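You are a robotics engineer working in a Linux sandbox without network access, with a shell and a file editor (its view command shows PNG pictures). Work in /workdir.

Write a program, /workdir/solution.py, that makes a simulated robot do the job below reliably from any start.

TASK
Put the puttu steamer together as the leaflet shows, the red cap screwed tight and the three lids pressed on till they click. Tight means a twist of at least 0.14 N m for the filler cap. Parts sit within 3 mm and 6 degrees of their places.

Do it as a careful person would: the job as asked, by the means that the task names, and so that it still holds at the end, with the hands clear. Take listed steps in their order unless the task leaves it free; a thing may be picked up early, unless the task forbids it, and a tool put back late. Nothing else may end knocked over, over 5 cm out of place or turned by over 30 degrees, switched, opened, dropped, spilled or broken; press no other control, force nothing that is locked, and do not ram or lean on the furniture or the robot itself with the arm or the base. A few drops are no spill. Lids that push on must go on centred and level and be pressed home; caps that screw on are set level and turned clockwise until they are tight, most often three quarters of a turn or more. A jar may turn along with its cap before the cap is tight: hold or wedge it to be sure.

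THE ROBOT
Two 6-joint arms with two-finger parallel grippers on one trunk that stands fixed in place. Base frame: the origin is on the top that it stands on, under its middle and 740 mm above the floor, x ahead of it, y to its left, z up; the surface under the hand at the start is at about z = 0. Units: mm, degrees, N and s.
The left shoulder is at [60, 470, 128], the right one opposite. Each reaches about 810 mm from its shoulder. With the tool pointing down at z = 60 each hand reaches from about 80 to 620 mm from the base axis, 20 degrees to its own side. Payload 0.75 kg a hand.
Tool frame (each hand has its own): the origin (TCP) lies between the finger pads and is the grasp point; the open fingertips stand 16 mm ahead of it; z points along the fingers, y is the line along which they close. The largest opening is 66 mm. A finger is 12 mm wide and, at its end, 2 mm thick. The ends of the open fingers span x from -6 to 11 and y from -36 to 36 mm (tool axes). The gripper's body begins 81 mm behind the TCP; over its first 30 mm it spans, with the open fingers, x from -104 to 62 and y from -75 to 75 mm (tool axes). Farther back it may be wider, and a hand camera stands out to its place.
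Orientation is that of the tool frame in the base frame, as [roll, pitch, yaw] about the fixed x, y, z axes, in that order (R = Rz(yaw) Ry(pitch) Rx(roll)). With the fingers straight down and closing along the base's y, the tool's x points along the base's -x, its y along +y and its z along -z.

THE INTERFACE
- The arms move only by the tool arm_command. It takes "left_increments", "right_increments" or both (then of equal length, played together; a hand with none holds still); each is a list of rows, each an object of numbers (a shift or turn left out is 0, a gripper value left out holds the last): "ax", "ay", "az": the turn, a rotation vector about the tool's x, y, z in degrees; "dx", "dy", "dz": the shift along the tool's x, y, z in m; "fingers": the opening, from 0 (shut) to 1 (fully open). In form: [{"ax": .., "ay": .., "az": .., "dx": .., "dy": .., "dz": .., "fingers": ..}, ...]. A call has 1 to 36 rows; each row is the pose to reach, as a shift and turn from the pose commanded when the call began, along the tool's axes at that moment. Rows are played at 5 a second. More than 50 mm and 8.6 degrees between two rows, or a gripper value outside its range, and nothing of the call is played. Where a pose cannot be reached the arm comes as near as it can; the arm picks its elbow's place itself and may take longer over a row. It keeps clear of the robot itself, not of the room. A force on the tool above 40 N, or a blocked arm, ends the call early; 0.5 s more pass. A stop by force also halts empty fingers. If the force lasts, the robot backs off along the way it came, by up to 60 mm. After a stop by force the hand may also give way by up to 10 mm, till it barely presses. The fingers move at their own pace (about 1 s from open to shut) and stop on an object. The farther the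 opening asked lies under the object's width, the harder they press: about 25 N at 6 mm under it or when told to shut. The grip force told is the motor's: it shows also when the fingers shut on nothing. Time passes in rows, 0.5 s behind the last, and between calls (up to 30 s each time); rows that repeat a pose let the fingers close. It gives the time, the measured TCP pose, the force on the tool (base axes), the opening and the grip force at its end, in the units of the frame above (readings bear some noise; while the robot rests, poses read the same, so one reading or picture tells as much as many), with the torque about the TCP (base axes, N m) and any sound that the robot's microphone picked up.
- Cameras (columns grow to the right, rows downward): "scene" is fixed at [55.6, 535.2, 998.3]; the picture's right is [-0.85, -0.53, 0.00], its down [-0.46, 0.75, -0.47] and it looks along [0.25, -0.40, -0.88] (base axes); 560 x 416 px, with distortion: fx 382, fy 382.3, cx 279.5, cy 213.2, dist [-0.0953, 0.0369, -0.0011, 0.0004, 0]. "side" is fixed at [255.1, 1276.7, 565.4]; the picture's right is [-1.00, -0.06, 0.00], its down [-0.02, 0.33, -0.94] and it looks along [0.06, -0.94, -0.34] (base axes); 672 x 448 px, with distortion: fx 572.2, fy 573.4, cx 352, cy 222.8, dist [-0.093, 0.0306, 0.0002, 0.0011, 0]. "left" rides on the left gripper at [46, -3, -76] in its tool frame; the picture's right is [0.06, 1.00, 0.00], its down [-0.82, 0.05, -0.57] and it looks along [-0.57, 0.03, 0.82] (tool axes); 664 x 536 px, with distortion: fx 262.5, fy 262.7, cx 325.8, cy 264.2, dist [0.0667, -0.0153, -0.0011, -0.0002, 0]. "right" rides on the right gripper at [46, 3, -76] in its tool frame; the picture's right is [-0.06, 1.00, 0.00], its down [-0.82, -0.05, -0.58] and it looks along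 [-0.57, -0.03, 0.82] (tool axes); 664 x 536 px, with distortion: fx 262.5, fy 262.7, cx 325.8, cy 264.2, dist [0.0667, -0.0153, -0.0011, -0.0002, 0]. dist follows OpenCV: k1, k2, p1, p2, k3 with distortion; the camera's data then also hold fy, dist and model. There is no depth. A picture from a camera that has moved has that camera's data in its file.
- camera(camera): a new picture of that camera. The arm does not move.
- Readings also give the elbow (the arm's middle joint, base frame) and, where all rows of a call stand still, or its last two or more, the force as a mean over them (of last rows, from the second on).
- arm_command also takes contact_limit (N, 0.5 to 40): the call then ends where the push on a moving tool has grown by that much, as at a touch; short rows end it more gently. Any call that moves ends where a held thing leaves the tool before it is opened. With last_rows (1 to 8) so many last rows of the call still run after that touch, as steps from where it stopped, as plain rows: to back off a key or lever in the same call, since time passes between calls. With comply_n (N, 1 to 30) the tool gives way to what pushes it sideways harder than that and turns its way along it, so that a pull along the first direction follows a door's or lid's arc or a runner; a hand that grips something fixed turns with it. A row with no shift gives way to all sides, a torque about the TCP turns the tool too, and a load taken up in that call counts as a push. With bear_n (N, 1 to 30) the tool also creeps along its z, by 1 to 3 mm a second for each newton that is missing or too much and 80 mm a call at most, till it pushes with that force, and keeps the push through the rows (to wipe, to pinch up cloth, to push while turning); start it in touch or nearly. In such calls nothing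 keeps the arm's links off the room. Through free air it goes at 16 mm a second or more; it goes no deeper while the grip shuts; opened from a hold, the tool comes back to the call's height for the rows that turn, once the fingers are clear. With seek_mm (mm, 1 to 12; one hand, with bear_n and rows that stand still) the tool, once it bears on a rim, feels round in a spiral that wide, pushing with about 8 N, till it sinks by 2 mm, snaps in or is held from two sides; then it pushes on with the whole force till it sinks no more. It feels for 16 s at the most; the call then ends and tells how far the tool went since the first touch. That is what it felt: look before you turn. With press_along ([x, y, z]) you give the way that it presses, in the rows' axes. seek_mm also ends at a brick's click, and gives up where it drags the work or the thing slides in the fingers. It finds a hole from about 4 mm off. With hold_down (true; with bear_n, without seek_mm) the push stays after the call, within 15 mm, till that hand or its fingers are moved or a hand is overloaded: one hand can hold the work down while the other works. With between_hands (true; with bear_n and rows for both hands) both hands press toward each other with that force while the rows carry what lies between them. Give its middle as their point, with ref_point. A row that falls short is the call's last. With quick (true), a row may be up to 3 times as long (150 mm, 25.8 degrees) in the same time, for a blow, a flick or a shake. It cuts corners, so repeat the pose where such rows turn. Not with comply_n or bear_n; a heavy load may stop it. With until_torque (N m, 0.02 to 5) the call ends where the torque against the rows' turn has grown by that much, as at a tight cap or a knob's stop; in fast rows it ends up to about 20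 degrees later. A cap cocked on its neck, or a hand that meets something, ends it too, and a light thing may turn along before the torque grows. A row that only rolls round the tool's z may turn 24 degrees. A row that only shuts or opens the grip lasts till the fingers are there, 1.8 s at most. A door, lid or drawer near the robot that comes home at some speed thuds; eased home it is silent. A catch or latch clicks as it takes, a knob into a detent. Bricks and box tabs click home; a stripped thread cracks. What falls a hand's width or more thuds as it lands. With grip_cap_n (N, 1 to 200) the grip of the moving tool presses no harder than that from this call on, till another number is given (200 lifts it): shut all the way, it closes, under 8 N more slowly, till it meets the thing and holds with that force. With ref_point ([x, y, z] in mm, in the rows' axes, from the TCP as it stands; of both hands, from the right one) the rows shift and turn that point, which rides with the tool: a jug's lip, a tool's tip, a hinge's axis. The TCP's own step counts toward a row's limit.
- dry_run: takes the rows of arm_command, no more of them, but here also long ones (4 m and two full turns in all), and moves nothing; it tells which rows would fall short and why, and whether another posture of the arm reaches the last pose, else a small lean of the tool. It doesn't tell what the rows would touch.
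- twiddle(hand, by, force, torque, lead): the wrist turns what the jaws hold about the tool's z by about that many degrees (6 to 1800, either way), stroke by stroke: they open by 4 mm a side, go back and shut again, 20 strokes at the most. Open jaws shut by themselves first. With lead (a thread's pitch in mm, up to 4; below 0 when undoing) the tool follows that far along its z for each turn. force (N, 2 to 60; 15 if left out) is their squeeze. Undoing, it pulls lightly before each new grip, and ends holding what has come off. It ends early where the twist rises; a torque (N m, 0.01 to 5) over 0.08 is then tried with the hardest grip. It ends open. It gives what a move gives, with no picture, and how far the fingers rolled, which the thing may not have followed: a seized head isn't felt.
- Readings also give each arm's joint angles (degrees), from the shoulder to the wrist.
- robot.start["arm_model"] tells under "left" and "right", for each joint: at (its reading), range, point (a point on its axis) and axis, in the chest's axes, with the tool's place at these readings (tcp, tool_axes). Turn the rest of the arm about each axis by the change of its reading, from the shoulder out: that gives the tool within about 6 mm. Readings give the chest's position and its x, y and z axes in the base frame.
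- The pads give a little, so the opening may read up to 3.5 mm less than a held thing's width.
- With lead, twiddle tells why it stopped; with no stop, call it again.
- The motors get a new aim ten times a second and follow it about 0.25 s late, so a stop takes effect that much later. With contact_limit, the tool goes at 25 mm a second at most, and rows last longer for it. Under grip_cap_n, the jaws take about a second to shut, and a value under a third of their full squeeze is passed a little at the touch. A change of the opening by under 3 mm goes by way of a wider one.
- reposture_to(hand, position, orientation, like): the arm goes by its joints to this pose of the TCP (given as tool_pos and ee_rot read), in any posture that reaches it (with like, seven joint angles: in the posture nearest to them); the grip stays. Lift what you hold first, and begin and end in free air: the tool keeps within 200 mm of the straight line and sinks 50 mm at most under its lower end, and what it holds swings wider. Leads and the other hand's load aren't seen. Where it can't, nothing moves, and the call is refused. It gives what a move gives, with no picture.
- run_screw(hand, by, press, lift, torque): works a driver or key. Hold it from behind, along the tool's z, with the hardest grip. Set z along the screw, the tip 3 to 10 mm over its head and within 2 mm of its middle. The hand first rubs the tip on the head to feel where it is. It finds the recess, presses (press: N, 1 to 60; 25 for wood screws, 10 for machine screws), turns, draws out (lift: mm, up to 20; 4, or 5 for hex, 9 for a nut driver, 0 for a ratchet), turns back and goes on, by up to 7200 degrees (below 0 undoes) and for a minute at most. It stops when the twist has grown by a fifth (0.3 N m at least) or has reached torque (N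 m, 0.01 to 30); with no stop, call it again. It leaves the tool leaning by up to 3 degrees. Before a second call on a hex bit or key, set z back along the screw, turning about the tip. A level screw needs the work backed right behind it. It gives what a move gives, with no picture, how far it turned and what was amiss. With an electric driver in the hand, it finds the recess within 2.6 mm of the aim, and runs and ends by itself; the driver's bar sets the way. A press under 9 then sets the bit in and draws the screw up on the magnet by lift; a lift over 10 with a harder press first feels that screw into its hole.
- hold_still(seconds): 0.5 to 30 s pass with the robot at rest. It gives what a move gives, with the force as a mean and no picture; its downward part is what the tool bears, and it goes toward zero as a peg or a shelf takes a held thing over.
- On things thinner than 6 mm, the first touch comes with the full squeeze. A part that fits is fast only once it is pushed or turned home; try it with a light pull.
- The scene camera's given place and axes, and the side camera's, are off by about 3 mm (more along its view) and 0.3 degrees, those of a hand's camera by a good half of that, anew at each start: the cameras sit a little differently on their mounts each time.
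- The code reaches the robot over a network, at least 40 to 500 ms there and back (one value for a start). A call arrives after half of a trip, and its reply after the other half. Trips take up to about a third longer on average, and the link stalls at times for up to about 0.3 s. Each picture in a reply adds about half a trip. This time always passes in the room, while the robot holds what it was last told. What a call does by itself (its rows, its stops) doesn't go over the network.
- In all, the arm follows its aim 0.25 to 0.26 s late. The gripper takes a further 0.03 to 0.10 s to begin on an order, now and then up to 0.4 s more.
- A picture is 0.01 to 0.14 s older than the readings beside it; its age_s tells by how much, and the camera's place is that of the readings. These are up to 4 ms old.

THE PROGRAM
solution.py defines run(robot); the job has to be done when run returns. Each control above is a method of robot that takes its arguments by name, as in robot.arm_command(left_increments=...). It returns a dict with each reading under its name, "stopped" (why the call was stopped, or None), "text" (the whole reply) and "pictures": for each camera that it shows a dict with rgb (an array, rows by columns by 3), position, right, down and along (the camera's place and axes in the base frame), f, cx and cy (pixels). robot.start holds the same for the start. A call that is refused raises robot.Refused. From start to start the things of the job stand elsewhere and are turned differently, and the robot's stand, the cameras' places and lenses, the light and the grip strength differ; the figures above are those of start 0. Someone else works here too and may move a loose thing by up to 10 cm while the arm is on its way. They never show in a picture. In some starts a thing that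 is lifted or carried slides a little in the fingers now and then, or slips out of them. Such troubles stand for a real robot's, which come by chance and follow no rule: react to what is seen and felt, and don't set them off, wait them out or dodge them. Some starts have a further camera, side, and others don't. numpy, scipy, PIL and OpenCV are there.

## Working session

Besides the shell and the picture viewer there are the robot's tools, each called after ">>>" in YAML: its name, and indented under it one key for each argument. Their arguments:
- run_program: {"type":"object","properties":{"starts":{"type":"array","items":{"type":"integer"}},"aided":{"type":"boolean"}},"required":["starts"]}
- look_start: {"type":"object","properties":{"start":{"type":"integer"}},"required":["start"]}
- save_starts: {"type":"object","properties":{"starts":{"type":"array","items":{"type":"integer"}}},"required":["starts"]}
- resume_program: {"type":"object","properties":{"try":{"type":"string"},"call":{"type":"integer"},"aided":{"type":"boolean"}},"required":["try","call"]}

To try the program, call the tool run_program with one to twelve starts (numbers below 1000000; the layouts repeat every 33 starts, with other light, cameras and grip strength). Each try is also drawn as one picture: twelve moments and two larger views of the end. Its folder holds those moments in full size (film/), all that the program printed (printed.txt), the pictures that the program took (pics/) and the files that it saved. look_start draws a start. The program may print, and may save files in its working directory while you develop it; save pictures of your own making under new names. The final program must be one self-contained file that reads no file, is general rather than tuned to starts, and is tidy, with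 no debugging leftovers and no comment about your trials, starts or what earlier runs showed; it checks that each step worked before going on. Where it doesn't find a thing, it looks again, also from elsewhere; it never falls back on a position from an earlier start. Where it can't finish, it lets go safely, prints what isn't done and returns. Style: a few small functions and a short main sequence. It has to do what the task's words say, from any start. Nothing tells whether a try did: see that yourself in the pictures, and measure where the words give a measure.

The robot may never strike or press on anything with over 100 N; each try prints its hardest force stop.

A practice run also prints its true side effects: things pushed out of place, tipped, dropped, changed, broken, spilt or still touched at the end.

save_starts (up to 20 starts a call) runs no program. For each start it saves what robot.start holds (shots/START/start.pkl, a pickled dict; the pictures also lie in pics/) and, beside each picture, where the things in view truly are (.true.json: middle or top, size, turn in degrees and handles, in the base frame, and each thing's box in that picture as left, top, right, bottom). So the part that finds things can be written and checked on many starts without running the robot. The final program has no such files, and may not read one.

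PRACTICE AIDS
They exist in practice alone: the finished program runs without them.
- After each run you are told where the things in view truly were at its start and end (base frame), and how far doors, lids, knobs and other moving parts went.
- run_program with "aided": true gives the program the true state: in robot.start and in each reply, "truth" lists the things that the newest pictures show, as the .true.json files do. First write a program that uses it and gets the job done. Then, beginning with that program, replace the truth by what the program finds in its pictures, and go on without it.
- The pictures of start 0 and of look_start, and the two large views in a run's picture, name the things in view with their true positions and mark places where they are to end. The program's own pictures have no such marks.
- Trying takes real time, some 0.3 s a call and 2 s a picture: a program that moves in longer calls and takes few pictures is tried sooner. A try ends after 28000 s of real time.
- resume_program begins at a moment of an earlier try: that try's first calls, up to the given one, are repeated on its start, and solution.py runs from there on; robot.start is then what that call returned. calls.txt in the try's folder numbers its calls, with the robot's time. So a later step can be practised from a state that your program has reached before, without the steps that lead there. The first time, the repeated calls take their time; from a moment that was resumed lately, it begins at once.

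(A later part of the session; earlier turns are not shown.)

```bash
cd /workdir; cat src/a_arm.py src/b_sight.py
```

```text
"""Puts the puttu steamer together: cap, tubes, sieves, coir grips, lids.

Lengths are in mm, angles in radians. A pose is a 4 x 4 matrix; a part's own frame has its
origin in the middle of its foot and z along its axis.
"""
import itertools
from dataclasses import dataclass
from functools import cached_property

import cv2
import numpy as np
from scipy import ndimage
from scipy.optimize import least_squares
from scipy.spatial.transform import Rotation

DEG = np.pi / 180
UP = np.array([0., 0., 1.])
inv = np.linalg.inv
norm = np.linalg.norm
rng = np.random.default_rng(0)


class Trouble(Exception):
    """A step did not work out."""


# ---------------------------------------------------------------- geometry

def shift(x=0., y=0., z=0.):
    x, y, z = np.broadcast_arrays(x, y, z)
    pose = np.tile(np.eye(4), x.shape + (1, 1))
    pose[..., :3, 3] = np.stack([x, y, z], -1)
    return pose


def turn(axis, angle):
    i, j = {'x': (1, 2), 'y': (2, 0), 'z': (0, 1)}[axis]
    pose = np.tile(np.eye(4), np.shape(angle) + (1, 1))
    pose[..., i, i] = pose[..., j, j] = np.cos(angle)
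    pose[..., j, i], pose[..., i, j] = np.sin(angle), -np.sin(angle)
    return pose


def twist(step):
    """The pose of a shift and a rotation vector."""
    pose = shift(*step[:3])
    pose[:3, :3] = Rotation.from_rotvec(step[3:6]).as_matrix()
    return pose


def untwist(pose):
    return np.r_[pose[:3, 3], Rotation.from_matrix(pose[:3, :3]).as_rotvec()]


def apply(pose, points):
    return points @ np.swapaxes(pose[..., :3, :3], -1, -2) + pose[..., None, :3, 3]


def unit(v):
    return v / (norm(v, axis=-1, keepdims=True) + 1e-12)


def leaning(heading, lean):
    """The tool pointing down, then leant towards a heading; its fingers close level."""
    return turn('z', heading) @ turn('y', np.pi - np.asarray(lean))


def between(start, end, fractions):
    """Poses on the straight way from start to end."""
    step = untwist(inv(start) @ end)
    return np.array([start @ twist(step * f) for f in fractions])


def eased(steps):
    """Fractions of a way that begin and end gently; none of them exceeds 1 / steps."""
    count = int(np.ceil(steps)) + 3
    speed = np.minimum(1, (np.minimum(np.arange(count), np.arange(count)[::-1]) + .5) / 3)
    return np.cumsum(speed) / speed.sum()


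# ---------------------------------------------------------------- the arms

UPPER_ARM, ELBOW_OFFSET, FOREARM, HAND = 300., 59.6, 300., 199.7
JOINT_LOW = np.array([-170, -80, 20, -170, 12, -170]) * DEG
JOINT_HIGH = np.array([170, 68, 160, 170, 122, 170]) * DEG
JOINT_PLAY = np.array([.24, .36, .33, .08, .08, .24]) * DEG
FULL_OPENING = 66.


def chain(shoulder, q):
    """Frames of the elbow, the wrist and the tool for joint angles q."""
    q = np.moveaxis(np.asarray(q), -1, 0)
    elbow = shift(*shoulder) @ turn('z', q[0]) @ turn('y', q[1]) @ shift(ELBOW_OFFSET, 0, UPPER_ARM)
    wrist = elbow @ turn('y', q[2]) @ shift(z=FOREARM)
    return elbow, wrist, wrist @ turn('z', q[3]) @ turn('y', q[4]) @ shift(z=HAND) @ turn('z', q[5])


def solve_joints(shoulder, tool):
    """Joint angles for tool poses, elbow up; NaN beyond the arm's length."""
    wrist = tool[..., :3, 3] - HAND * tool[..., :3, 2] - shoulder
    out, span = np.hypot(wrist[..., 0], wrist[..., 1]), norm(wrist, axis=-1)
    upper, bend = np.hypot(UPPER_ARM, ELBOW_OFFSET), np.arctan2(ELBOW_OFFSET, UPPER_ARM)
    with np.errstate(invalid='ignore'):
        lift = np.arccos((span ** 2 + upper ** 2 - FOREARM ** 2) / (2 * span * upper))
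        fold = np.arccos((span ** 2 - upper ** 2 - FOREARM ** 2) / (2 * upper * FOREARM))
    q1, q2, q3 = np.arctan2(wrist[..., 1], wrist[..., 0]), np.arctan2(out, wrist[..., 2]) - lift - bend, fold + bend
    m = turn('y', -q2 - q3) @ turn('z', -q1) @ tool
    return np.stack([q1, q2, q3, np.arctan2(m[..., 1, 2], m[..., 0, 2]), np.arccos(np.clip(m[..., 2, 2], -1, 1)),
                     np.arctan2(m[..., 2, 1], -m[..., 2, 0])], -1)


def within_limits(q, margin=0.):
    return ((q > JOINT_LOW + margin) & (q < JOINT_HIGH - margin)).all(-1)


def sag(q):
    """How far the soft joints hang from their command under the arm's weight."""
    upper, fore = np.sin(q[..., 1] + .2), np.sin(q[..., 1] + q[..., 2])
    zero = 0 * fore
    return np.stack([zero, .8 * upper + .55 * fore, .65 * fore, zero, zero, zero], -1) * DEG


class Arm:
    """One arm: its readings, its calibration and moves that allow for sag and friction."""

    def __init__(self, robot, side):
        self.robot, self.side = robot, side
        self.shoulder = np.add(robot.start['arm_model'][side]['point'][1], robot.start['chest position'])
        self.errors = np.zeros(15)      # joint offsets, the camera on its mount, the arm's base
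        self.play = np.zeros(6)         # how far each joint trails its command through friction
        self.held, self.table_tints = None, []
        self.read(robot.start)
        picture = robot.start['pictures'][side]
        self.mount = inv(self.reading) @ camera_pose(picture)

    def read(self, reply):
        self.reply = reply
        self.reading = shift(*reply[self.side + '_tool_pos'])
        self.reading[:3, :3] = Rotation.from_euler('xyz', reply[self.side + '_ee_rot'], degrees=True).as_matrix()
        self.motors = solve_joints(self.shoulder, self.reading)
        if np.isnan(self.motors).any():
            sign = -1 if self.side == 'left' else 1
            self.motors = np.delete(reply[self.side + '_joint angles'], 2) * [sign, 1, 1, sign, 1, sign] * DEG
        self.opening = reply[self.side + '_opening']
        self.force = np.array(reply[self.side + '_ft_force'])

    @property
    def base(self):
        return self.shoulder + self.errors[12:]

    @property
    def joints(self):
        return self.motors + self.errors[:6]

    @property
    def tool(self):
        return chain(self.base, self.joints)[2]

    def solve(self, tool):
        return solve_joints(self.base, tool)

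    def send(self, poses, opening=None, **options):
        """Plays poses given from the commanded pose, along its axes."""
        rows = [dict(zip(('dx', 'dy', 'dz', 'ax', 'ay', 'az'), map(float, untwist(p) / [1e3, 1e3, 1e3, DEG, DEG, DEG])))
                for p in poses]
        if opening is not None:
            rows = [dict(row, fingers=float(np.clip(opening / FULL_OPENING, 0, 1))) for row in rows]
        self.read(self.robot.arm_command(**{self.side + '_increments': rows}, **options))
        return self.reply['stopped']

    def follow(self, path, opening=None, **options):
        """Follows a path of joint angles; gives why it stopped early, if it did."""
        for piece in np.array_split(path, int(np.ceil(len(path) / 35))):
            before = last = self.motors
            play, aims = self.play, []
            for q in piece - self.errors[:6]:
                moving = np.abs(q - last) > .015 * DEG
                play, last = np.where(moving, np.sign(q - last) * JOINT_PLAY, play), np.where(moving, q, last)
                aims.append(last + play - sag(last))
            start = chain(self.shoulder, before + self.play - sag(before))[2]
            stopped = self.send(inv(start) @ chain(self.shoulder, aims + aims[-1:])[2], opening, **options)
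            self.play = np.zeros(6) if stopped else np.clip(play + last - self.motors, -JOINT_PLAY, JOINT_PLAY)
            if stopped:
                return stopped

    def swing(self, goal, opening=None, pace=1.):
        """Goes to a posture with all joints in step."""
        way = np.linspace(self.joints, goal, 30)
        tools = chain(self.base, way)[2]
        steps = np.abs([untwist(inv(a) @ b) for a, b in zip(tools, tools[1:])])
        rows = 29 * max(norm(steps[:, :3], axis=1).max() / 38, norm(steps[:, 3:], axis=1).max() / (7 * DEG))
        return self.follow(way[0] + eased(rows / pace)[:, None] * (goal - way[0]), opening)

    def glide(self, goal, step=20., opening=None, **options):
        """Goes straight to a tool pose, by at most step mm in a row."""
        way = untwist(inv(self.tool) @ goal)
        rows = max(norm(way[:3]) / step, norm(way[3:]) / (step * DEG / 4))
        path = self.solve(between(self.tool, goal, eased(rows) if rows > .5 else [.5, 1]))
        if np.isnan(path).any():
            raise Trouble('a pose lies out of reach')
        return self.follow(path, opening, **options)

    def settle(self, goal, point=(0, 0, 0), within=.4, tries=4):
        """Trims the pose until a point that rides with the tool is where the goal puts it."""
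        point = np.array([point], float)
        for _ in range(tries):
            if norm(apply(self.tool, point) - apply(goal, point)) < within:
                break
            self.glide(goal)

    def fingers(self, opening, rows=2, **options):
        self.send([np.eye(4)] * rows, opening, **options)


def camera_pose(picture):
    u, _, v = np.linalg.svd(np.stack([picture['right'], picture['down'], picture['along']], 1))
    pose = shift(*picture['position'])
    pose[:3, :3] = u @ v
    return pose
# ---------------------------------------------------------------- pictures

FINGER_OUTLINE = np.array([(-1.5, 0, 14.5), (7.2, 0, 16.5), (7.2, 2, 16.5), (28, 17, -42), (31, 23, -53), (31, 40, -60),
                           (0, 60, -75), (-30, 6, -70), (-26, 5.5, -54)])


class View:
    """A picture of a hand's camera, without its lens distortion."""

    def __init__(self, arm, picture):
        self.arm, self.opening = arm, arm.opening
        self.motors = solve_joints(arm.shoulder, camera_pose(picture) @ inv(arm.mount))
        self.lens = np.array([[picture['f'], 0, picture['cx']], [0, picture['fy'], picture['cy']], [0, 0, 1]])
        size = picture['rgb'].shape[1::-1]
        maps = cv2.initUndistortRectifyMap(self.lens, np.array(picture['dist']), None, self.lens, size, cv2.CV_32F)
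        self.rgb = cv2.remap(picture['rgb'], *maps, cv2.INTER_CUBIC, borderMode=cv2.BORDER_REPLICATE)
        self.free = (maps[0] > 2) & (maps[0] < size[0] - 3) & (maps[1] > 2) & (maps[1] < size[1] - 3)
        self.place()
        self.free &= ~self.fingers()

    def place(self):
        """Works out the camera's pose with the arm's present calibration."""
        self.tool = chain(self.arm.base, self.motors + self.arm.errors[:6])[2]
        self.pose = self.tool @ self.arm.mount @ twist(self.arm.errors[6:12])

    def project(self, points):
        seen = (points - self.pose[:3, 3]) @ self.pose[:3, :3] @ self.lens.T
        return seen[..., :2] / np.maximum(seen[..., 2:], 1e-3)

    def rays(self, pixels):
        return np.c_[pixels, np.ones(len(pixels))] @ inv(self.lens).T @ self.pose[:3, :3].T

    def fingers(self):
        """Where the hand's own fingers are in the picture."""
        mask = np.zeros(self.free.shape, np.uint8)
        for side in (1, -1):
            corners = self.project(apply(self.tool, (FINGER_OUTLINE + [0, self.opening / 2, 0]) * [1, side, 1]))
            cv2.fillPoly(mask, [np.int32(corners)], 1)
        return cv2.dilate(mask, np.ones((9, 9))) > 0

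    @cached_property
    def slopes(self):
        """How the colours change to the right and downward; dark regions count for more."""
        level = cv2.GaussianBlur(np.log(np.float32(self.rgb) + 30) * 100, (0, 0), .8)
        return cv2.Sobel(level, -1, 1, 0) / 8, cv2.Sobel(level, -1, 0, 1) / 8

    @cached_property
    def edge_distance(self):
        """For eight directions, the distance to the nearest edge that runs so, in quarter pixels."""
        right, down = self.slopes
        edges = cv2.Canny(np.int16(right * 10), np.int16(down * 10), 22, 45, L2gradient=True) > 0
        facing = np.arctan2((2 * right * down).sum(-1), (right ** 2 - down ** 2).sum(-1)) * 4 / np.pi
        others = [~edges | ~self.free | (np.abs((facing - k + 4) % 8 - 4) > .85) for k in range(8)]
        return np.uint8([np.minimum(cv2.distanceTransform(np.uint8(o), cv2.DIST_L2, 3) * 4, 255) for o in others])

    def tints(self):
        """Redness and blueness as against the table's, and brightness."""
        smooth = cv2.GaussianBlur(self.rgb.astype(np.float32), (0, 0), 1) + 2
        red, blue = np.log(smooth[..., 0] / smooth[..., 1]), np.log(smooth[..., 2] / smooth[..., 1])
        table = (red < -.06) & (blue < -.05) & (smooth[..., 1] > 50)
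        if table.mean() > .05:
            self.arm.table_tints.append((np.median(red[table]), np.median(blue[table])))
        usual = np.median(self.arm.table_tints or [(-.17, -.16)], 0)
        return red - usual[0], blue - usual[1], smooth.max(-1)

    def ground(self):
        """Masks of the green table and of the brown boards."""
        red, blue, bright = self.tints()
        green = (np.hypot(red, blue) < .09) & (bright > 45)
        brown = (red > .24) & (red < .62) & (blue > -.12) & (blue < .15) & (bright > 25)
        return [cv2.morphologyEx(np.uint8(mask & self.free), cv2.MORPH_OPEN, np.ones((5, 5))) for mask in (green, brown)]


def sample(image, pixels, fill=0):
    """An image's values at pixels, in the shape in which these come."""
    flat = np.float32(pixels).reshape(-1, 2)
    flat = np.r_[flat, np.zeros((-len(flat) % 1000, 2), np.float32)].reshape(-1, 1000, 2)
    values = cv2.remap(np.float32(image), np.clip(flat, -9, 9999), None, cv2.INTER_LINEAR, borderValue=(fill,) * 3)
    return values.reshape((-1,) + image.shape[2:])[:pixels.size // 2].reshape(pixels.shape[:-1] + image.shape[2:])


# ---------------------------------------------------------------- calibration on the two boards

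GRID_STEP = 3.
GRID = np.stack(np.meshgrid(np.arange(-120, 800, GRID_STEP), np.arange(-800, 800, GRID_STEP), 0., indexing='ij'), -1)[:, :, 0]
BOARD_HALF, BOARD_TOP = 150., 12.
ERROR_SPREAD = np.r_[np.array([.8, .8, .8, 2, 2, 2]) * DEG, [2] * 3, [.2 * DEG] * 3, [2, 2, 1]]


def board_outline(view):
    """Pixels where a board meets the table."""
    green, brown = view.ground()
    rgb = np.float32(view.rgb)
    balance = np.exp(-np.median(view.arm.table_tints or [(-.17, -.16)], 0)[0] - .17)
    greenness = cv2.GaussianBlur(rgb[..., 1] - rgb[..., 0] * balance, (0, 0), 1.3)
    slope = np.stack(np.gradient(greenness)[::-1], -1)
    steep = norm(slope, axis=-1)
    near = cv2.dilate(green, np.ones((11, 11))) & cv2.dilate(brown, np.ones((11, 11)))
    pixels = np.argwhere(near & (steep > 2.5))[:, ::-1]
    if not len(pixels):
        return np.zeros((0, 2))
    across = unit(sample(slope, pixels))
    profile = sample(steep, pixels + np.arange(-3, 4)[:, None, None] * across)
    good = (profile.argmax(0) == 3) & (sample(green, pixels + 7 * across) > .5) & (sample(brown, pixels - 7 * across) > .5)
    before, peak, after = profile[2:5, good]
    return (pixels[good] + across[good] * (.5 * (before - after) / (before - 2 * peak + after))[:, None])[::5]


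def off_outline(view, pixels, boards):
    """How many pixels each point lies outside the nearest board's outline."""
    rays, misses = view.rays(pixels), []
    for x, y, yaw, stretch in boards:
        frame = shift(x, y) @ turn('z', yaw)
        eye, ray = (inv(frame) @ view.pose)[:3, 3], rays @ frame[:3, :3]
        edges = []
        for height, inset in ((.3, 2.3), (BOARD_TOP - .3, .3)):
            drop = eye[2] - height
            depth = drop / np.maximum(-ray[:, 2:], 1e-3)
            way = depth * ray[:, :2]
            outside = np.abs(eye[:2] + way) - (BOARD_HALF - inset + np.array([stretch, -stretch]))
            outside = outside * drop / np.hypot(drop, way) / depth * view.lens[0, 0]
            edges.append(outside.max(1))
        misses.append(np.min(edges, 0))
    return np.min(misses, 0)


def rough_boards(views):
    """Middle, turn and stretch of the two boards, from uncalibrated views."""
    green, brown = sum(np.array([sample(mask, view.project(GRID)) for mask in view.ground()]) for view in views)
    labels, count = ndimage.label(ndimage.binary_opening(brown > green, np.ones((7, 7))))
    boards = []
    for label in np.argsort(-np.bincount(labels.ravel())[1:])[:2] + 1:
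        middle, _, angle = cv2.minAreaRect(np.float32(GRID[labels == label][:, :2]))
        boards.append([*middle, angle * DEG, 0])
    if len(boards) < 2:
        raise Trouble('the boards are not to be seen')
    return np.array(boards)


def calibrate(arms, views):
    """Fits the errors of both arms so that all views agree on the boards, and gives these."""
    outlines = [board_outline(view) for view in views]

    def misfit(values):
        for arm, errors in zip(arms, values[:30].reshape(2, 15)):
            arm.errors = errors * ERROR_SPREAD
        for view in views:
            view.place()
        return np.concatenate([off_outline(view, pixels, values[30:].reshape(2, 4)) for view, pixels in zip(views, outlines)])

    def cost(values, scale):
        miss = misfit(values) / scale
        return np.r_[np.sign(miss) * np.sqrt(np.log1p(miss ** 2)) * .4, values[:30], values[33::4] / 5]

    values = np.r_[np.concatenate([arm.errors / ERROR_SPREAD for arm in arms]), rough_boards(views).ravel()]
    for scale in (12, 5, 2, 1):
        values = least_squares(cost, values, args=(scale,), x_scale='jac', max_nfev=12).x
    if np.median(np.abs(misfit(values))) > 1:
        raise Trouble('the views do not agree')
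    return values[30:].reshape(2, 4)
```

```bash
cd /workdir; cat src/c_parts.py src/d_bench.py src/e_plan.py
```

```text
# ---------------------------------------------------------------- the parts

@dataclass(eq=False)
class Shape:
    """A part's form as upright hollow cylinders: inner and outer radius, foot, top, x, y."""
    name: str
    solids: list

    def __post_init__(self):
        self.solids = np.array([tuple(solid) + (0, 0)[len(solid) - 4:] for solid in self.solids], float)
        self.radius, self.height = self.solids[:, 1].max(), self.solids[:, 3].max()


@dataclass(eq=False)
class Part:
    shape: Shape
    pose: np.ndarray

    @property
    def middle(self):
        return self.pose[:3, 3] + self.pose[:3, 2] * self.shape.height / 2


NOZZLES = [(55 * np.cos(a), 55 * np.sin(a)) for a in np.array([90, 210, 330]) * DEG]
POT = Shape('pot', [(0, 99.5, 0, 66), (0, 90, 66, 80), (7, 11, 80, 93)] + [(5, 19.5, 80, 100, *at) for at in NOZZLES])
CAP = Shape('cap', [(0, 15, 0, 19)])
TUBE = Shape('tube', [(23.75, 25.25, 0, 125), (25.25, 29, 32, 35)])
SIEVE = Shape('sieve', [(0, 21.5, 0, 1.5), (0, 1.5, 1.5, 74), (0, 5.5, 74, 88)])
COIR = Shape('coir grip', [(26.25, 30, 0, 40)])
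LID = Shape('lid', [(0, 29, 0, 14), (0, 8, 14, 31)])


def hidden(points, eye, part):
    """Which points the part hides from the eye."""
    frame = inv(part.pose)
    start = apply(frame, points)[:, None]
    way = apply(frame, eye[None]) - start + 1e-6
    inner, outer, foot, top = part.shape.solids[:, :4].T
    off, flat = start[..., :2] - part.shape.solids[:, 4:], (way[..., :2] ** 2).sum(-1)
    nearest = -(off * way[..., :2]).sum(-1) / flat
    enter, leave = np.clip(np.sort([(foot - start[..., 2]) / way[..., 2], (top - start[..., 2]) / way[..., 2]], 0), 0, 1)

    def within(radius):
        half = np.sqrt(np.maximum(nearest ** 2 - ((off ** 2).sum(-1) - radius ** 2) / flat, 0))
        return np.maximum(np.minimum(nearest + half, leave) - np.maximum(nearest - half, enter), 0)

    return (within(outer) - within(inner)).sum(1) * norm(way[:, 0], axis=1) > .2


def outline(part, view, others=(), spacing=3.):
    """Points on those edges of a part that a view shows, and the directions across them in it."""
    eye = view.pose[:3, 3]
    local = apply(inv(part.pose), eye[None])[0]
    points, tangents = [], []
    for inner, outer, foot, top, x, y in part.shape.solids:
        for radius, height in itertools.product((inner, outer), (foot, top)):
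            angles = np.linspace(0, 2 * np.pi, int(min(2 * np.pi * radius, 18 + 3 * radius) / spacing * 2) * (radius > 2), endpoint=False)
            points.append(np.c_[x + radius * np.cos(angles), y + radius * np.sin(angles), height + 0 * angles])
            tangents.append(np.c_[-np.sin(angles), np.cos(angles), 0 * angles])
        heights = np.arange(foot + 2, top - 1, spacing)[:, None]
        away = np.hypot(local[0] - x, local[1] - y)
        for side in (1, -1) if away > outer else ():
            angle = np.arctan2(local[1] - y, local[0] - x) + side * np.arccos(outer / away)
            points.append([x + outer * np.cos(angle), y + outer * np.sin(angle), 0] + heights * UP)
            tangents.append(UP + 0 * heights)
    points, tangents = apply(part.pose, np.concatenate(points)), np.concatenate(tangents) @ part.pose[:3, :3].T
    pixels = view.project(points)
    shown = sample(view.free, pixels) > .9
    for other in (part, *others):
        shown[shown] = ~hidden(points[shown], eye, other)
    along = unit(view.project(points[shown] + .1 * tangents[shown]) - pixels[shown])
    return points[shown], along[:, ::-1] * [1, -1]


def linearised(part, view, others, frame, spread):
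    """The outline's pixels, their normals, and how they move as the part moves within its spread."""
    points, normals = outline(part, view, others)
    pixels = view.project(points)
    moves = [view.project(apply(frame @ twist(step * .01) @ inv(frame), points)) - pixels for step in np.diag(spread)]
    return pixels, normals, np.array(moves) * 100


def edge_fit(view, pixels, normals, blur):
    """From 0 to 1 for each pixel: how near it is to an edge that runs the right way."""
    height, width = view.free.shape
    facing = np.int32(np.round(np.arctan2(normals[:, 1], normals[:, 0]) * 8 / np.pi)) % 8
    u, v = np.int32(np.clip(pixels[..., 0] + .5, 0, width - 1)), np.int32(np.clip(pixels[..., 1] + .5, 0, height - 1))
    return np.float32(1 / (1 + (np.arange(256) / 4 / blur) ** 2))[view.edge_distance[facing, v, u]]


def edge_offsets(view, pixels, normals, reach=3):
    """How far along its normal each pixel lies from the nearest clear edge; NaN where there is none."""
    steps = np.arange(-reach - 1, reach + 1.1, .5)
    places = pixels + steps[:, None, None] * normals
    right, down = (sample(slope, places) for slope in view.slopes)
    steep = norm(right * normals[:, :1] + down * normals[:, 1:], axis=-1)
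    peaks = (steep[1:-1] > steep[:-2]) & (steep[1:-1] >= steep[2:]) & (steep[1:-1] > 3.5)
    best = (peaks * np.sqrt(steep[1:-1]) / (1 + (steps[1:-1, None] / 1.5) ** 2)).argmax(0) + 1
    before, peak, after = (steep[best + k, np.arange(len(pixels))] for k in (-1, 0, 1))
    found = peaks.any(0)
    return np.where(found, steps[best] + .25 * (before - after) / np.where(found, before - 2 * peak + after, 1), np.nan)


def fit(part, views, frame, spread, others=()):
    """Moves a part onto the edges that the views show; gives it and the share of its outline that is there.

    spread tells how far it may plausibly be shifted along and turned about the axes of frame.
    """
    def moved(values):
        return Part(part.shape, frame @ twist(values * spread) @ inv(frame) @ part.pose)

    def linear(values):
        here = frame @ twist(values * spread)
        return [(view, *linearised(moved(values), view, others, here, spread)) for view in views]

    values, width = np.zeros(6), 1.
    for _ in range(2):
        seen = linear(values)
        count = sum(len(pixels) for _, pixels, _, _ in seen)
        if count < 15:
            return part, 0.
        sway = np.sqrt(sum(((moves * normals).sum(-1) ** 2).sum(1) for _, _, normals, moves in seen) / count)
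        trials, spot = np.zeros((1, 6)), norm(sway) * width
        while spot > .5:
            scatter = rng.normal(size=(1200, 6)) * np.minimum(width, spot / (sway + 1e-9) / 1.5)
            trials = np.r_[trials, trials[rng.integers(len(trials), size=1200)] + scatter]
            score = sum(edge_fit(view, pixels + np.tensordot(trials, moves, 1), normals, max(1, spot / 5)).sum(1)
                        for view, pixels, normals, moves in seen) / count
            trials, spot = trials[np.argsort(.004 * ((values + trials) ** 2).sum(1) - score)[:12]], spot / 2.5
        values, width = values + trials[0], .25
    for _ in range(4):
        seen = linear(values)
        offsets = np.concatenate([edge_offsets(view, pixels, normals) for view, pixels, normals, _ in seen if len(pixels)] or [[]])
        found = ~np.isnan(offsets)
        slopes = np.concatenate([(moves * normals).sum(-1).T for _, _, normals, moves in seen])[found]
        weighted = slopes.T / (1 + (offsets[found] / .7) ** 2)
        values = values + np.linalg.solve(weighted @ slopes + np.eye(6), weighted @ offsets[found] - values)
    return moved(values), (np.abs(offsets[found]) < 1.2).sum() / max(len(offsets), 30)
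# ---------------------------------------------------------------- the bench and the ways across it

PARK = np.array([0, -22, 90, 0, 112, 0]) * DEG
SURVEY = np.array([(1, -42, 111, -28, 92, -126), (5, 12, 64, -15, 88, -138), (-13, 22, 46, -33, 105, -106),
                   (-57, 21, 44, -32, 103, -116), (-41, 20, 41, -2, 110, 13), (-72, -10, 86, 31, 115, 75),
                   (-72, 2, 71, 20, 79, 145), (-14, -30, 102, 26, 102, 107), (-3, -20, 88, 15, 112, 92),
                   (-4, 20, 42, 8, 109, 142)]) * DEG
STAND = Part(Shape('stand', [(0, 55, 0, 110), (0, 40, 110, 900, -20, 0)]
                   + [(0, r, 0, h, 60, y) for y in (470, -470) for r, h in ((112, 25), (80, 170))]), np.eye(4))
HANDLES = Shape('handles', [(0, 42, 40, 62, x, 0) for x in (95, -95)])
LEAFLET_HEIGHT, LEAFLET_SLANT = 265., 30 * DEG


def hand_spheres(opening):
    """Spheres in the tool frame that enclose the hand: x, y, z, radius."""
    fingers = [(x, side * (opening / 2 + y), 16 - back, .04 * back) for back in (0, 8, 17, 28, 41, 55, 70) for side in (1, -1)
               for x in (7.2 + .37 * back, -1.5 - .37 * back) for y in (.08 * back, 3 + .29 * back)]
    carriages = [(x, side * (opening / 2 + 20), -74, 22) for x in (-12, 12) for side in (1, -1)]
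    rail = [(x, y, -99, 24) for x in (-20, 12) for y in (-57, -20, 20, 57)]
    return np.array(fingers + carriages + rail + [(51, 0, -88, 17), (-80, 0, -116, 33), (-45, 0, -130, 28),
                                                  (0, 0, -150, 38), (0, 0, -200, 42)])


def part_spheres(part):
    """Small spheres on a part's skin."""
    angles = np.arange(8) * np.pi / 4
    points = [(radius * np.cos(a), radius * np.sin(a), z) for _, radius, foot, top, _, _ in part.shape.solids
              for z in np.arange(foot, top + 1, (top - foot) / np.ceil((top - foot) / 25)) for a in angles[:1 + 7 * (radius > 3)]]
    return np.c_[apply(part.pose, np.array(points)), np.zeros(len(points))]


def distance_to(part, points):
    local, solids = apply(inv(part.pose), points)[:, None], part.shape.solids
    radial = norm(local[..., :2] - solids[:, 4:], axis=-1) - solids[:, 1]
    axial = np.maximum(solids[:, 2] - local[..., 2], local[..., 2] - solids[:, 3])
    return (np.hypot(np.maximum(radial, 0), np.maximum(axial, 0)) + np.minimum(np.maximum(radial, axial), 0)).min(1)


class Bench:
    """The two arms and all that is known of the table before them."""

    def __init__(self, robot):
        self.robot = robot
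        self.arms = [Arm(robot, 'left'), Arm(robot, 'right')]
        self.parts = []

    def look(self, arm):
        view = View(arm, self.robot.camera(camera=arm.side)['pictures'][arm.side])
        arm.motors = view.motors
        return view

    def survey(self, arm):
        """Views of this arm's half of the table, from high above it."""
        views, side = [], np.sign(arm.shoulder[1])
        for posture in SURVEY * [side, 1, 1, side, 1, side]:
            arm.swing(posture)
            views.append(self.look(arm))
        arm.swing(PARK)
        return views

    def on_board(self, points):
        """How far points lie beside the nearest board; negative on it."""
        return np.min([(np.abs(apply(inv(shift(x, y) @ turn('z', yaw)), points)[..., :2])
                        - BOARD_HALF - [stretch, -stretch]).max(-1) for x, y, yaw, stretch in self.boards], 0)

    def ground(self, points):
        """The points of the table or a board that lie under these."""
        return points * [1, 1, 0] + (self.on_board(points) < 0)[..., None] * BOARD_TOP * UP

    def bareness(self, views):
        """For each grid cell, the share of views that show bare table or board there, and how well it was seen."""
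        cells, bare, seen = self.ground(GRID), 0, 0
        for view in views:
            pixels, way = view.project(cells), cells - view.pose[:3, 3]
            weight = sample(view.free, pixels) * np.clip(1.5 + norm(way[..., :2], axis=-1) / way[..., 2], 0, 1)
            green, brown = (sample(mask, pixels) for mask in view.ground())
            bare, seen = bare + weight * np.where(cells[..., 2] > 0, brown, green), seen + weight
        return bare / (seen + 1e-6), seen

    def measure_room(self, views):
        """Finds the table's edges, at two of which stand walls, and the leaflet."""
        bare = self.bareness(views)[0] > .25
        xs, ys = GRID[:, 0, 0], GRID[0, :, 1]
        self.near, self.far = xs[bare.mean(1) > .25][[0, -1]]
        self.right, self.left = ys[bare.mean(0) > .25][[0, -1]]
        runs, _ = ndimage.label((bare[np.abs(xs - self.far + 140) < 30].mean(0) < .2) & (ys > self.right) & (ys < self.left))
        covered = runs == np.bincount(runs[runs > 0]).argmax()
        fronts = [xs[column & (xs < self.far - 100)].max(initial=0) for column in bare.T[covered]]
        self.leaflet = np.percentile(fronts, 75) - 5, ys[covered].mean(), np.ptp(ys[covered]) / 2 + 8

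    def distances(self, points, skip=()):
        """How far points are from the nearest obstacle."""
        flat = points.reshape(-1, 3)
        x, y, z = flat.T
        front, middle, half = self.leaflet
        leaflet = np.max([(front - x) * np.cos(LEAFLET_SLANT) + z * np.sin(LEAFLET_SLANT), np.abs(y - middle) - half,
                          z - LEAFLET_HEIGHT], 0)
        gaps = np.min([z, self.far - x, y - self.right, leaflet, np.maximum(self.on_board(flat), z - BOARD_TOP),
                       distance_to(STAND, flat)], 0)
        for part in self.parts + [Part(HANDLES, p.pose) for p in self.parts if p.shape is POT]:
            if part not in skip:
                near = ((flat - part.middle) ** 2).sum(1) < (part.shape.radius + part.shape.height / 2 + 100) ** 2
                gaps[near] = np.minimum(gaps[near], distance_to(part, flat[near]))
        return gaps.reshape(points.shape[:-1])

    def gaps(self, arm, postures, spheres, skip=()):
        """For each posture, the room around the arm's links and around spheres that ride with the tool."""
        elbow, wrist, tool = chain(arm.base, postures)
        points = np.concatenate([apply(tool, spheres[:, :3]), apply(elbow, np.array([[-ELBOW_OFFSET, 0, 0]])),
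                                 apply(wrist, np.outer([0, -75, -150, -225], UP))], -2)
        return self.distances(points, skip) - np.r_[spheres[:, 3], 52, 42, 42, 42, 42]

    def travel(self, arm, goal, opening=None):
        """Takes the arm and what it holds to a posture, round all that is in the way."""
        spheres = hand_spheres(max(arm.opening, opening or 0))
        if arm.held:
            spheres = np.r_[spheres, part_spheres(arm.held)]
        start, ends = arm.joints, self.gaps(arm, np.array([arm.joints, goal]), spheres)

        def clear(stops):
            way = np.concatenate([np.linspace(a, b, 4 + int(np.abs(b - a).max() / (2 * DEG))) for a, b in zip(stops, stops[1:])])
            tools = chain(arm.base, way)[2][:, :3, 3]
            apart = norm(tools[:, None] - tools[[0, -1]], axis=-1)
            needed = np.minimum((ends - 3 + .2 * apart[..., None]).min(1), 25)
            high = np.minimum(tools[[0, -1], 2] - 10 + .5 * apart, 200 + 1.2 * (arm.held.shape.height if arm.held else 0) / 2).min(1)
            return (self.gaps(arm, way, spheres) > needed).all() and (tools[:, 2] > high).all()

        def raised(posture):
            lifts = rng.uniform([0, -30, -30, 0, -15, 0], [0, 0, 15, 0, 25, 0], (40, 6)) * DEG * rng.uniform(.3, 1.5, (40, 1))
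            return [q for q in posture + lifts if within_limits(q)] or [posture]

        routes = [[start, goal]] + [[start, q, goal] for at in (0, .5, 1) for q in raised(start + at * (goal - start))]
        routes += [[start, a, b, goal] for _ in range(3) for a, b in zip(raised(start), raised(goal))]
        routes += [[start, a, PARK, b, goal] for a, b in zip(raised(start), raised(goal))]
        route = next(filter(clear, sorted(routes, key=lambda stops: norm(np.diff(stops, axis=0), axis=1).sum() + .1 * len(stops))), None)
        if route is None:
            raise Trouble('there is no free way')
        for posture in route[1:]:
            if arm.swing(posture, opening):
                raise Trouble('the arm was stopped on its way')
# ---------------------------------------------------------------- choosing grips

@dataclass
class Handling:
    """How a kind of part is held and fitted. Heights are those of its foot, in the frame of what it goes onto."""
    width: float        # between the fingers
    holds: tuple        # heights on the part's axis where it may be held
    reach: float        # how far ahead of the TCP the fingers hold it
    onto: Shape
    entry: float        # where it first touches
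    seat: float         # where it belongs
    drops: tuple        # heights above its seat from which it may be let go


HANDLING = {CAP: Handling(30, (12,), 8, POT, 93, 82, (0,)),
            TUBE: Handling(50.5, (62, 80, 100), 4, POT, 100, 81, (0,)),
            SIEVE: Handling(11, (81,), 9, TUBE, 125, 19, (20, 30, 40, 50)),
            COIR: Handling(60, (22,), 5, TUBE, 125, 35, (0, 25, 50, 70)),
            LID: Handling(16, (24,), 10, TUBE, 125, 112, (0,))}
SPINS = np.arange(0, 360, 10) * DEG
PAD_MIDDLE = 2.5
STANDOFF, HOVER = 55., 22.


def strain(bench, arm, steps):
    """How awkward it is to go through steps, each of tool poses and an opening; infinite where it cannot be done."""
    cost = np.zeros(steps[0][0].shape[:-2])
    postures = [arm.solve(tools) for tools, _ in steps]
    for q in postures:
        slack = np.minimum(q - JOINT_LOW, JOINT_HIGH - q) / (np.array([20, 12, 30, 40, 25, 25]) * DEG)
        awkward = (np.maximum(1 - slack, 0) ** 2).sum(-1) * 2 + (q[..., 3] / 1.5) ** 2 + (q[..., 5] / 4) ** 2
        cost += np.where((slack > .25).all(-1) & (np.abs(q - postures[0]) < 1).all(-1), awkward, np.inf) / len(steps)
    for q, (_, opening) in zip(postures, steps):
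        possible = np.isfinite(cost)
        gaps = bench.gaps(arm, q[possible], hand_spheres(opening))
        tight = np.maximum(1 - gaps / 14, 0) ** 2
        cost[possible] += np.where((gaps > .8).all(-1), tight[:, :56].mean(-1) * 3 + tight[:, 56:].max(-1) * 2, np.inf)
    return cost


def open_for(shape):
    return min(HANDLING[shape].width + 22, FULL_OPENING)


def grips(shape):
    """Tool poses in a part's frame by which it can be held, and what speaks against each."""
    handling = HANDLING[shape]
    options = [(height, lean) for height in handling.holds for lean in np.arange(-120, 121, 10) * DEG]
    return (np.array([shift(z=height) @ leaning(0, lean) @ shift(-PAD_MIDDLE, 0, -handling.reach) for height, lean in options]),
            np.array([(lean / .6) ** 2 * (1 if lean > 0 else 1.5) + ((height - handling.holds[-1]) / 40) ** 2 for height, lean in options]))


def spun(pose, grip):
    """Tool poses for grips on a part at a pose, from all round its axis."""
    return pose @ turn('z', SPINS) @ grip[..., None, :, :]


def picking(bench, arm, part, grip):
    tools = spun(part.pose, grip)
    return strain(bench, arm, [(tools, open_for(part.shape)), (tools @ shift(z=-STANDOFF / 2), open_for(part.shape)),
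                               (tools @ shift(z=-STANDOFF), FULL_OPENING), (shift(z=45) @ tools, HANDLING[part.shape].width)])


def placing(bench, arm, shape, grip, goal, rise):
    """The strain of lowering a part by rise to a goal and leaving it there."""
    tools, width = spun(goal, grip), HANDLING[shape].width
    return strain(bench, arm, [(tools, min(width + 10, FULL_OPENING)), (shift(z=rise) @ tools, width), (shift(z=rise / 2) @ tools, width),
                               (tools @ shift(z=-STANDOFF / 2), min(width + 10, FULL_OPENING)),
                               (tools @ shift(z=-STANDOFF), min(width + 10, FULL_OPENING))])
```

```bash
cd /workdir; cat dev/build.py dev/harness.py dev/off.py dev/e_survey.py dev/e4.py dev/t_map.py dev/t_fit.py
```

```text
import sys,glob
parts=[open(f).read() for f in sorted(glob.glob('/workdir/src/*.py'))]
txt='\n\n'.join(parts)
open('/workdir/dev/lib.py','w').write(txt)
if len(sys.argv)>1:
    if sys.argv[1]=='lib': sys.exit()
    if 'def run(' in txt: txt=txt.replace('def run(','def main_run(')
    txt+=open('/workdir/dev/harness.py').read()+''.join(open(f).read() for f in sys.argv[1:])
open('/workdir/solution.py','w').write(txt)

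# ================= dev harness =================
import pickle as _pk, time as _tm, traceback as _tb
class Rec:
    def __init__(s, robot): s._r=robot; s.start=robot.start; s.Refused=robot.Refused; s.log=[('start',{},robot.start)]; s.truth={}; s._t(robot.start)
    def _t(s,r):
        if r.get('truth'): s.last_truth=r['truth']
    def __getattr__(s,name):
        def call(**k):
            r=getattr(s._r,name)(**k); s.log.append((name,k,r)); s._t(r); return r
        return call
    def note(s,*a): s.log.append(('note',{},a))
    def save(s):
        for n,k,r in s.log:
            if n=='camera': r['pictures']={c:dict(p,rgb=None) for c,p in r['pictures'].items()}
        _pk.dump(s.log,open('log.pkl','wb'))
np.set_printoptions(precision=2,suppress=True,linewidth=200)
def run(robot):
    rec=Rec(robot)
    try: experiment(rec)
    except BaseException: print(_tb.format_exc()[-1500:])
    finally: rec.save()
import pickle,sys,time
sys.path.insert(0,'/workdir/dev')
from lib import *
import lib
from mont import mont
np.set_printoptions(precision=2,suppress=True,linewidth=200)
class Fake:
    def __init__(s,start): s.start=start
def load(run):
    log=pickle.load(open('/workdir/runs/'+run+'/log.pkl','rb'))
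    rb=Fake(log[0][2]);arms={s:Arm(rb,s) for s in('left','right')}
    views=[];note=None;T={}
    import glob,os
    files=sorted([f for f in glob.glob('/workdir/runs/'+run+'/pics/*.png') if not os.path.basename(f).startswith('000_')],key=lambda f:int(os.path.basename(f).split('_')[0]))
    for f,(n,k,r) in zip(files,[e for e in log if e[0]=='camera']):
        p=r['pictures'][k['camera']];r['file']=f
        if p['rgb'] is None: p['rgb']=cv2.imread(f)[...,::-1].copy()
    for i,(n,k,r) in enumerate(log):
        if n=='note': note=r; continue
        if 'left_tool_pos' in r:
            for a in arms.values(): a.read(r)
        if n=='camera' and k['camera'] in arms:
            v=View(arms[k['camera']],r['pictures'][k['camera']]);v.note=note;v.i=i;v.truth=r.get('truth');views.append(v);note=None
        for t in r.get('truth') or []: T[(t['name'],tuple(t['centre']))]=t
    return log,list(arms.values()),views,list(T.values())
def dots(im,uv,col=(255,0,255),s=1,r=10):
    for u,v in np.reshape(uv,(-1,2)):
        if 0<=u<im.shape[1]/s and 0<=v<im.shape[0]/s: cv2.circle(im,(int(round(((u+.5)*s-.5)*16)),int(round(((v+.5)*s-.5)*16))),r,col,-1,cv2.LINE_AA,4)
KIND={'puttu steamer':POT,'puttu tube':TUBE,'stemmed sieve':SIEVE,'coir grip':COIR,'filler cap':CAP,'vented lid':LID}
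def frame_from_boards(B,T):
    tb=sorted([t['centre'][:2] for t in T if 'board' in t['name']],key=lambda c:c[1]);mb=B[np.argsort(B[:,1])][:,:2]
    tb=np.array(tb)
    if len(tb)!=2: return np.eye(4)
    a=np.arctan2(*(mb[1]-mb[0])[::-1])-np.arctan2(*(tb[1]-tb[0])[::-1])
    return shift(*mb.mean(0))@turn('z',a)@shift(*-tb.mean(0))
def true_parts(T,F=np.eye(4)):
    out=[]
    for t in T:
        if t['name'] in KIND:
            s=KIND[t['name']];p=Part(s,F@shift(*t['centre'])@turn('z',t['yaw']*DEG)@shift(z=-s.height/2));p.t=t;out.append(p)
    return out
def crop(view,parts,others=(),size=300,pad=12,centre=None,raw=False):
    P=[outline(p,view,[o for o in others if o is not p])[0] for p in parts];uv=view.project(np.concatenate(P))
    if len(uv)<5: return np.zeros((size,size,3),np.uint8)
    c=(uv.min(0)+uv.max(0))/2;h=np.ptp(uv,axis=0).max()/2+pad;s=size/2/h
    M=np.array([[s,0,size/2-s*c[0]],[0,s,size/2-s*c[1]]]);im=cv2.warpAffine(view.rgb,M,(size,size),flags=cv2.INTER_CUBIC)
    im=(255*(im/255.)**.75).astype(np.uint8)
    if not raw: dots(im,uv*s+M[:,2])
    return im
def calibrated(run):
    import os
    log,arms,views,T=load(run)
    V=[v for v in views if v.note and v.note[0]=='survey'] or views[:20]
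    f='/workdir/runs/'+run+'/cal.pkl'
    if os.path.exists(f):
        E,B=pickle.load(open(f,'rb'))
        for a,e in zip(arms,E): a.errors=e
        for v in V: v.tints()
    else:
        B=calibrate(arms,V[:20]);pickle.dump(([a.errors for a in arms],B),open(f,'wb'))
    for v in views: v.place()
    return log,arms,views,T,V,B
PARK = np.array([0, -22, 90, 0, 112, 0]) * DEG
SURVEY = np.array([(1, -42, 111, -28, 92, -126), (5, 12, 64, -15, 88, -138), (-13, 22, 46, -33, 105, -106),
                   (-57, 21, 44, -32, 103, -116), (-41, 20, 41, -2, 110, 13), (-72, -10, 86, 31, 115, 75),
                   (-72, 2, 71, 20, 79, 145), (-14, -30, 102, 26, 102, 107), (-3, -20, 88, 15, 112, 92),
                   (-4, 20, 42, 8, 109, 142)]) * DEG
def survey(robot,arms):
    for a in arms: a.swing(PARK,66)
    for a in arms:
        s=np.sign(a.shoulder[1])
        for q in SURVEY*[s,1,1,s,1,s]:
            r=a.swing(q)
            if r: print(r)
            robot.note('survey',a.side); robot.camera(camera=a.side)
        a.swing(PARK)
def experiment(robot):
    arms=L,R=Arm(robot,'left'),Arm(robot,'right')
    survey(robot,arms)
from off import *
ims=[]
for run in sys.argv[1:]:
    log,arms,views,T,V,B=calibrated(run)
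    G=GRID.copy()
    for x,y,yaw,s in B:
        p=np.abs(apply(inv(shift(x,y)@turn('z',yaw)),G)[...,:2])-[150+s,150-s];G[p.max(-1)<0,2]=12
    num=0;den=0;gr=0;C=[]
    for v in V:
        uv=v.project(G);d=G-v.pose[:3,3];w=sample(v.free,uv)*np.clip(1.5-norm(d[...,:2],axis=-1)/-d[...,2],0,1)
        g,b=v.ground();gr=gr+w*np.where(G[...,2]>1,sample(b,uv),sample(g,uv));den=den+w
        c=sample(v.rgb,uv);c[w<.3]=np.nan;C.append(c)
    med=np.nan_to_num(np.nanmedian(C,0)).astype(np.uint8)
    fr=(255*gr/(den+1e-6)).astype(np.uint8)
    ims+=[cv2.resize(im[::-1,::-1],None,fx=1.4,fy=1.4) for im in (med,np.stack([fr]*3,-1))]
mont(ims,'../view/a.png',2)
from off import *
run=sys.argv[1]
log,arms,views,T=load(run)
V=[v for v in views if v.note and v.note[0]=='survey']
B=calibrate(arms,V);F=frame_from_boards(B,T)
P=true_parts(T,F);ims=[]
for p in P:
    if p.t['tilt']: continue
    oth=[o for o in P if o is not p and not o.t['tilt']]
    W=sorted([v for v in V if len(outline(p,v,oth)[0])>40],key=lambda v:norm(v.pose[:3,3]-p.middle))[:4]
    t=time.time();q,sc=fit(Part(p.shape,shift(5,-6)@p.pose),W,shift(*p.middle),np.array([6,6,1.5,.3*DEG,.3*DEG,3*DEG*(p.shape is POT)]),oth)
    print(p.shape.name,p.middle,q.middle-p.middle,'%.2f %.2fs'%(sc,time.time()-t),len(W))
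    if W: ims.append(crop(W[0],[q],oth))
v=V[0];im=v.rgb.copy();im[~v.free]//=2;im[~v.free,2]+=100;im[v.edge_distance.min(0)==0]=255;ims.append(cv2.resize(im,(300,300),interpolation=cv2.INTER_AREA))
mont(ims,'../view/a.png',5)
```

View /workdir/start0/pics/000_scene.png

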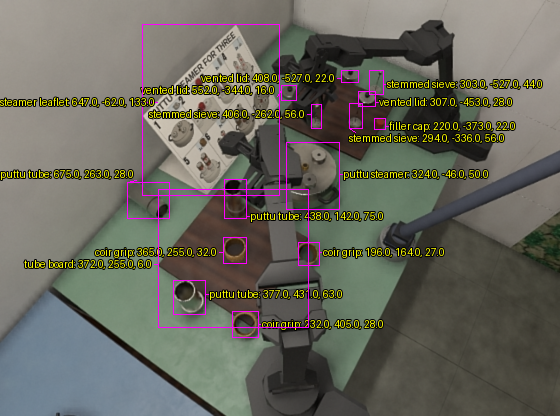

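View /workdir/start0/pics/000_side.png

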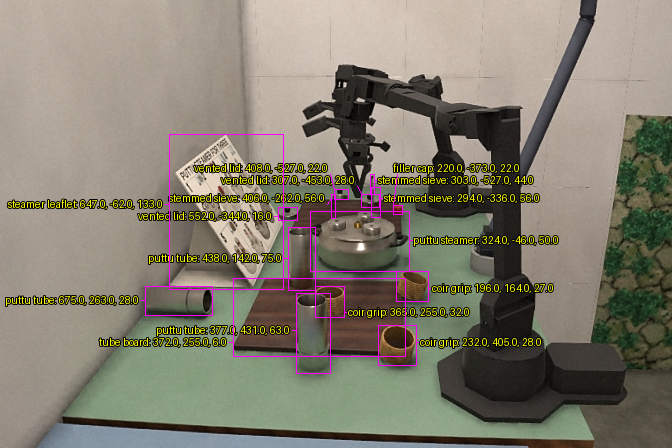

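```bash
cd /workdir; ls view pics runs/004_start0/pics | head -80; cat dev/mont.py dev/tab.py; cat dev/t_leaf.py
```

```text
pics:

runs/004_start0/pics:
000_left.json
000_left.png
000_right.json
000_right.png
000_scene.json
000_scene.png
000_side.json
000_side.png
002_right.json
002_right.png
004_right.json
004_right.png
006_right.json
006_right.png
009_right.json
009_right.png
011_right.json
011_right.png
014_right.json
014_right.png
016_right.json
016_right.png
019_right.json
019_right.png
022_left.json
022_left.png
024_left.json
024_left.png
028_left.json
028_left.png

view:
a.png
b.png
c.png
import sys
from PIL import Image, ImageDraw
def mont(files,out,cols=2,scale=1.0,rot=False,crop=None,label=True):
    ims=[]
    for f in files:
        im=Image.open(f).convert('RGB') if isinstance(f,str) else Image.fromarray(f)
        if crop: im=im.crop(crop)
        if rot: im=im.rotate(180)
        if scale!=1: im=im.resize((int(im.width*scale),int(im.height*scale)),Image.LANCZOS)
        if label and isinstance(f,str): ImageDraw.Draw(im).text((3,3),'/'.join(f.split('/')[-3:]).replace('/pics',''),fill=(255,255,0))
        ims.append(im)
    w=max(i.width for i in ims);h=max(i.height for i in ims)
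    rows=(len(ims)+cols-1)//cols
    M=Image.new('RGB',(w*cols,h*rows))
    for k,i in enumerate(ims): M.paste(i,((k%cols)*w,(k//cols)*h))
    M.save(out)
if __name__=='__main__':
    import argparse
    a=argparse.ArgumentParser();a.add_argument('files',nargs='+');a.add_argument('-o',default='/workdir/view/m.png');a.add_argument('-c',type=int,default=2);a.add_argument('-s',type=float,default=1);a.add_argument('-r',action='store_true');a.add_argument('--crop',type=int,nargs=4)
    a=a.parse_args();mont(a.files,a.o,a.c,a.s,a.r,a.crop)
import json,pickle,sys
for s in range(40):
    T={}
    for c in ['scene','side','left','right']:
        try: d=json.load(open(f'shots/{s}/pics/000_{c}.true.json'))
        except: continue
        for t in d['things']:
            T[(t['name'],tuple(t['centre']))]=t
    st=pickle.load(open(f'shots/{s}/start.pkl','rb'))
    print('==',s,list(st['pictures']),st['left_tool_pos'],st['right_tool_pos'])
    by={}
    for (n,c),t in sorted(T.items()):
        by.setdefault(n,[]).append(f"({c[0]:.0f},{c[1]:.0f},{c[2]:.0f} y{t['yaw']:.0f} t{t['tilt']})")
    for n in by: print('  ',n,' '.join(by[n]))
from off import *
log,arms,views,T,V,B=calibrated('009_start2')
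F=frame_from_boards(B,T);t=[t for t in T if 'leaflet' in t['name']][0];print(t)
L=F@shift(*t['centre'][:2])@turn('z',(t['yaw']+90)*DEG)
k=np.linspace(0,1,25)[:,None]
def seg(a,b): return np.array(a)*(1-k)+np.array(b)*k
X=apply(L,np.concatenate([seg((-96,s,0),(60,s,265)) for s in(210,-210)]+[seg((60,210,265),(60,-210,265))]))
pot=[p for p in true_parts(T,F) if p.shape is POT][0]
H=apply(pot.pose,np.concatenate([seg((s*130,-30,60),(s*130,30,60)) for s in(1,-1)]))
ims=[]
for i in(4,14,8,6,17,2):
    v=V[i];im=v.rgb.copy();dots(im,v.project(X));dots(im,v.project(H),(0,0,255));ims.append(im)
mont(ims,'../view/a.png',3)
```

```bash
cd /workdir; python3 dev/tab.py 2>&1 | head -50 | cut -c1-420
```

```text
== 0 ['scene', 'right', 'left', 'side'] [311.1, 168.5, 247.8] [338.2, -96.5, 246.2]
   coir grip (196,164,27 y34 t15) (232,405,28 y-43 t17) (365,255,32 y-70 t0)
   filler cap (220,-373,22 y179 t0)
   puttu steamer (324,-46,50 y162 t0)
   puttu tube (377,431,63 y50 t0) (438,142,75 y-165 t0) (675,263,28 y-92 t92)
   steamer leaflet (647,-62,133 y-89 t0)
   stemmed sieve (294,-336,56 y-153 t0) (303,-527,44 y-105 t0) (406,-262,56 y156 t0)
   tube board (372,255,6 y-90 t0)
   vented lid (307,-453,28 y-95 t0) (408,-527,22 y39 t13) (552,-344,16 y-149 t0)
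== 1 ['scene', 'right', 'left', 'side'] [305.9, 177.2, 246.4] [312.4, -163.6, 246.7]
   coir grip (178,50,20 y-131 t0) (264,215,32 y-5 t0) (386,385,20 y81 t0)
   filler cap (221,-317,22 y11 t0)
   puttu steamer (367,-94,50 y-93 t0)
   puttu tube (367,198,75 y-91 t0) (448,111,75 y-127 t0) (468,290,75 y63 t0)
   sieve board (371,-392,6 y-90 t0)
   steamer leaflet (647,-90,133 y-89 t0)
   stemmed sieve (333,-470,56 y-175 t0) (341,-559,44 y-42 t0)
   tube board (372,205,6 y-90 t0)
   vented lid (200,-219,16 y109 t0) (218,-396,28 y146 t0) (417,-422,28 y78 t0)
== 2 ['scene', 'right', 'left', 'side'] [248.3, 337.3, 372.9] [300.2, -469.9, 324.3]
   coir grip (314,532,20 y-147 t0) (319,334,32 y162 t0) (472,430,32 y-11 t0)
   filler cap (229,-77,10 y-81 t0)
   puttu steamer (397,52,50 y-90 t0)
   puttu tube (141,69,28 y-33 t92) (213,281,75 y35 t0) (434,253,75 y-45 t0)
   sieve board (372,-245,6 y-90 t0)
   stemmed sieve (396,-218,56 y47 t0) (469,-119,56 y-84 t0) (610,-264,13 y97 t100)
   tube board (357,349,6 y-90 t0)
   vented lid (170,-162,16 y-168 t0) (275,-160,28 y8 t0) (322,-405,23 y-16 t17)
== 3 ['scene', 'right', 'left', 'side'] [268.2, 109.7, 294.5] [304.2, -181.7, 297.0]
   coir grip (154,-41,20 y-176 t0) (157,127,28 y33 t16) (203,412,29 y52 t20)
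   filler cap (171,-329,22 y10 t0)
   puttu steamer (322,-45,50 y-90 t0)
   puttu tube (37,249,28 y84 t92) (402,273,75 y149 t0) (438,543,28 y-58 t92)
   sieve board (322,-345,6 y-90 t0)
   stemmed sieve (207,-435,56 y-14 t0) (220,-238,56 y-148 t0) (390,-238,56 y89 t0)
   tube board (322,255,6 y-90 t0)
   vented lid (305,-499,25 y105 t21) (438,-466,28 y96 t0) (440,-357,28 y-159 t0)
== 4 ['scene', 'right', 'left', 'side'] [402.0, 364.0, 274.4] [287.2, -17.6, 244.8]
   coir grip (164,183,20 y145 t0) (219,386,32 y164 t0) (420,459,20 y21 t0)
   filler cap (227,-396,22 y98 t0)
   puttu steamer (355,-29,50 y-95 t0)
   puttu tube (285,273,75 y44 t0) (472,367,75 y-85 t0) (488,271,75 y92 t0)
   steamer leaflet (643,51,133 y-89 t0)
   stemmed sieve (256,-454,56 y27 t0) (451,-334,56 y-55 t0) (593,-361,13 y99 t100)
   tube board (363,281,6 y-91 t0)
   vented lid (215,-284,28 y-178 t0) (417,-460,28 y83 t0) (541,-442,23 y-100 t16)
== 5 ['scene', 'right', 'left', 'side'] [288.2, 206.3, 309.4] [344.8, -69.2, 245.1]
   coir grip (219,328,32 y162 t0) (320,177,32 y-9 t0) (357,355,32 y170 t0)
   filler cap (217,-30,10 y-61 t0)
   puttu steamer (375,-41,50 y-93 t0)
```

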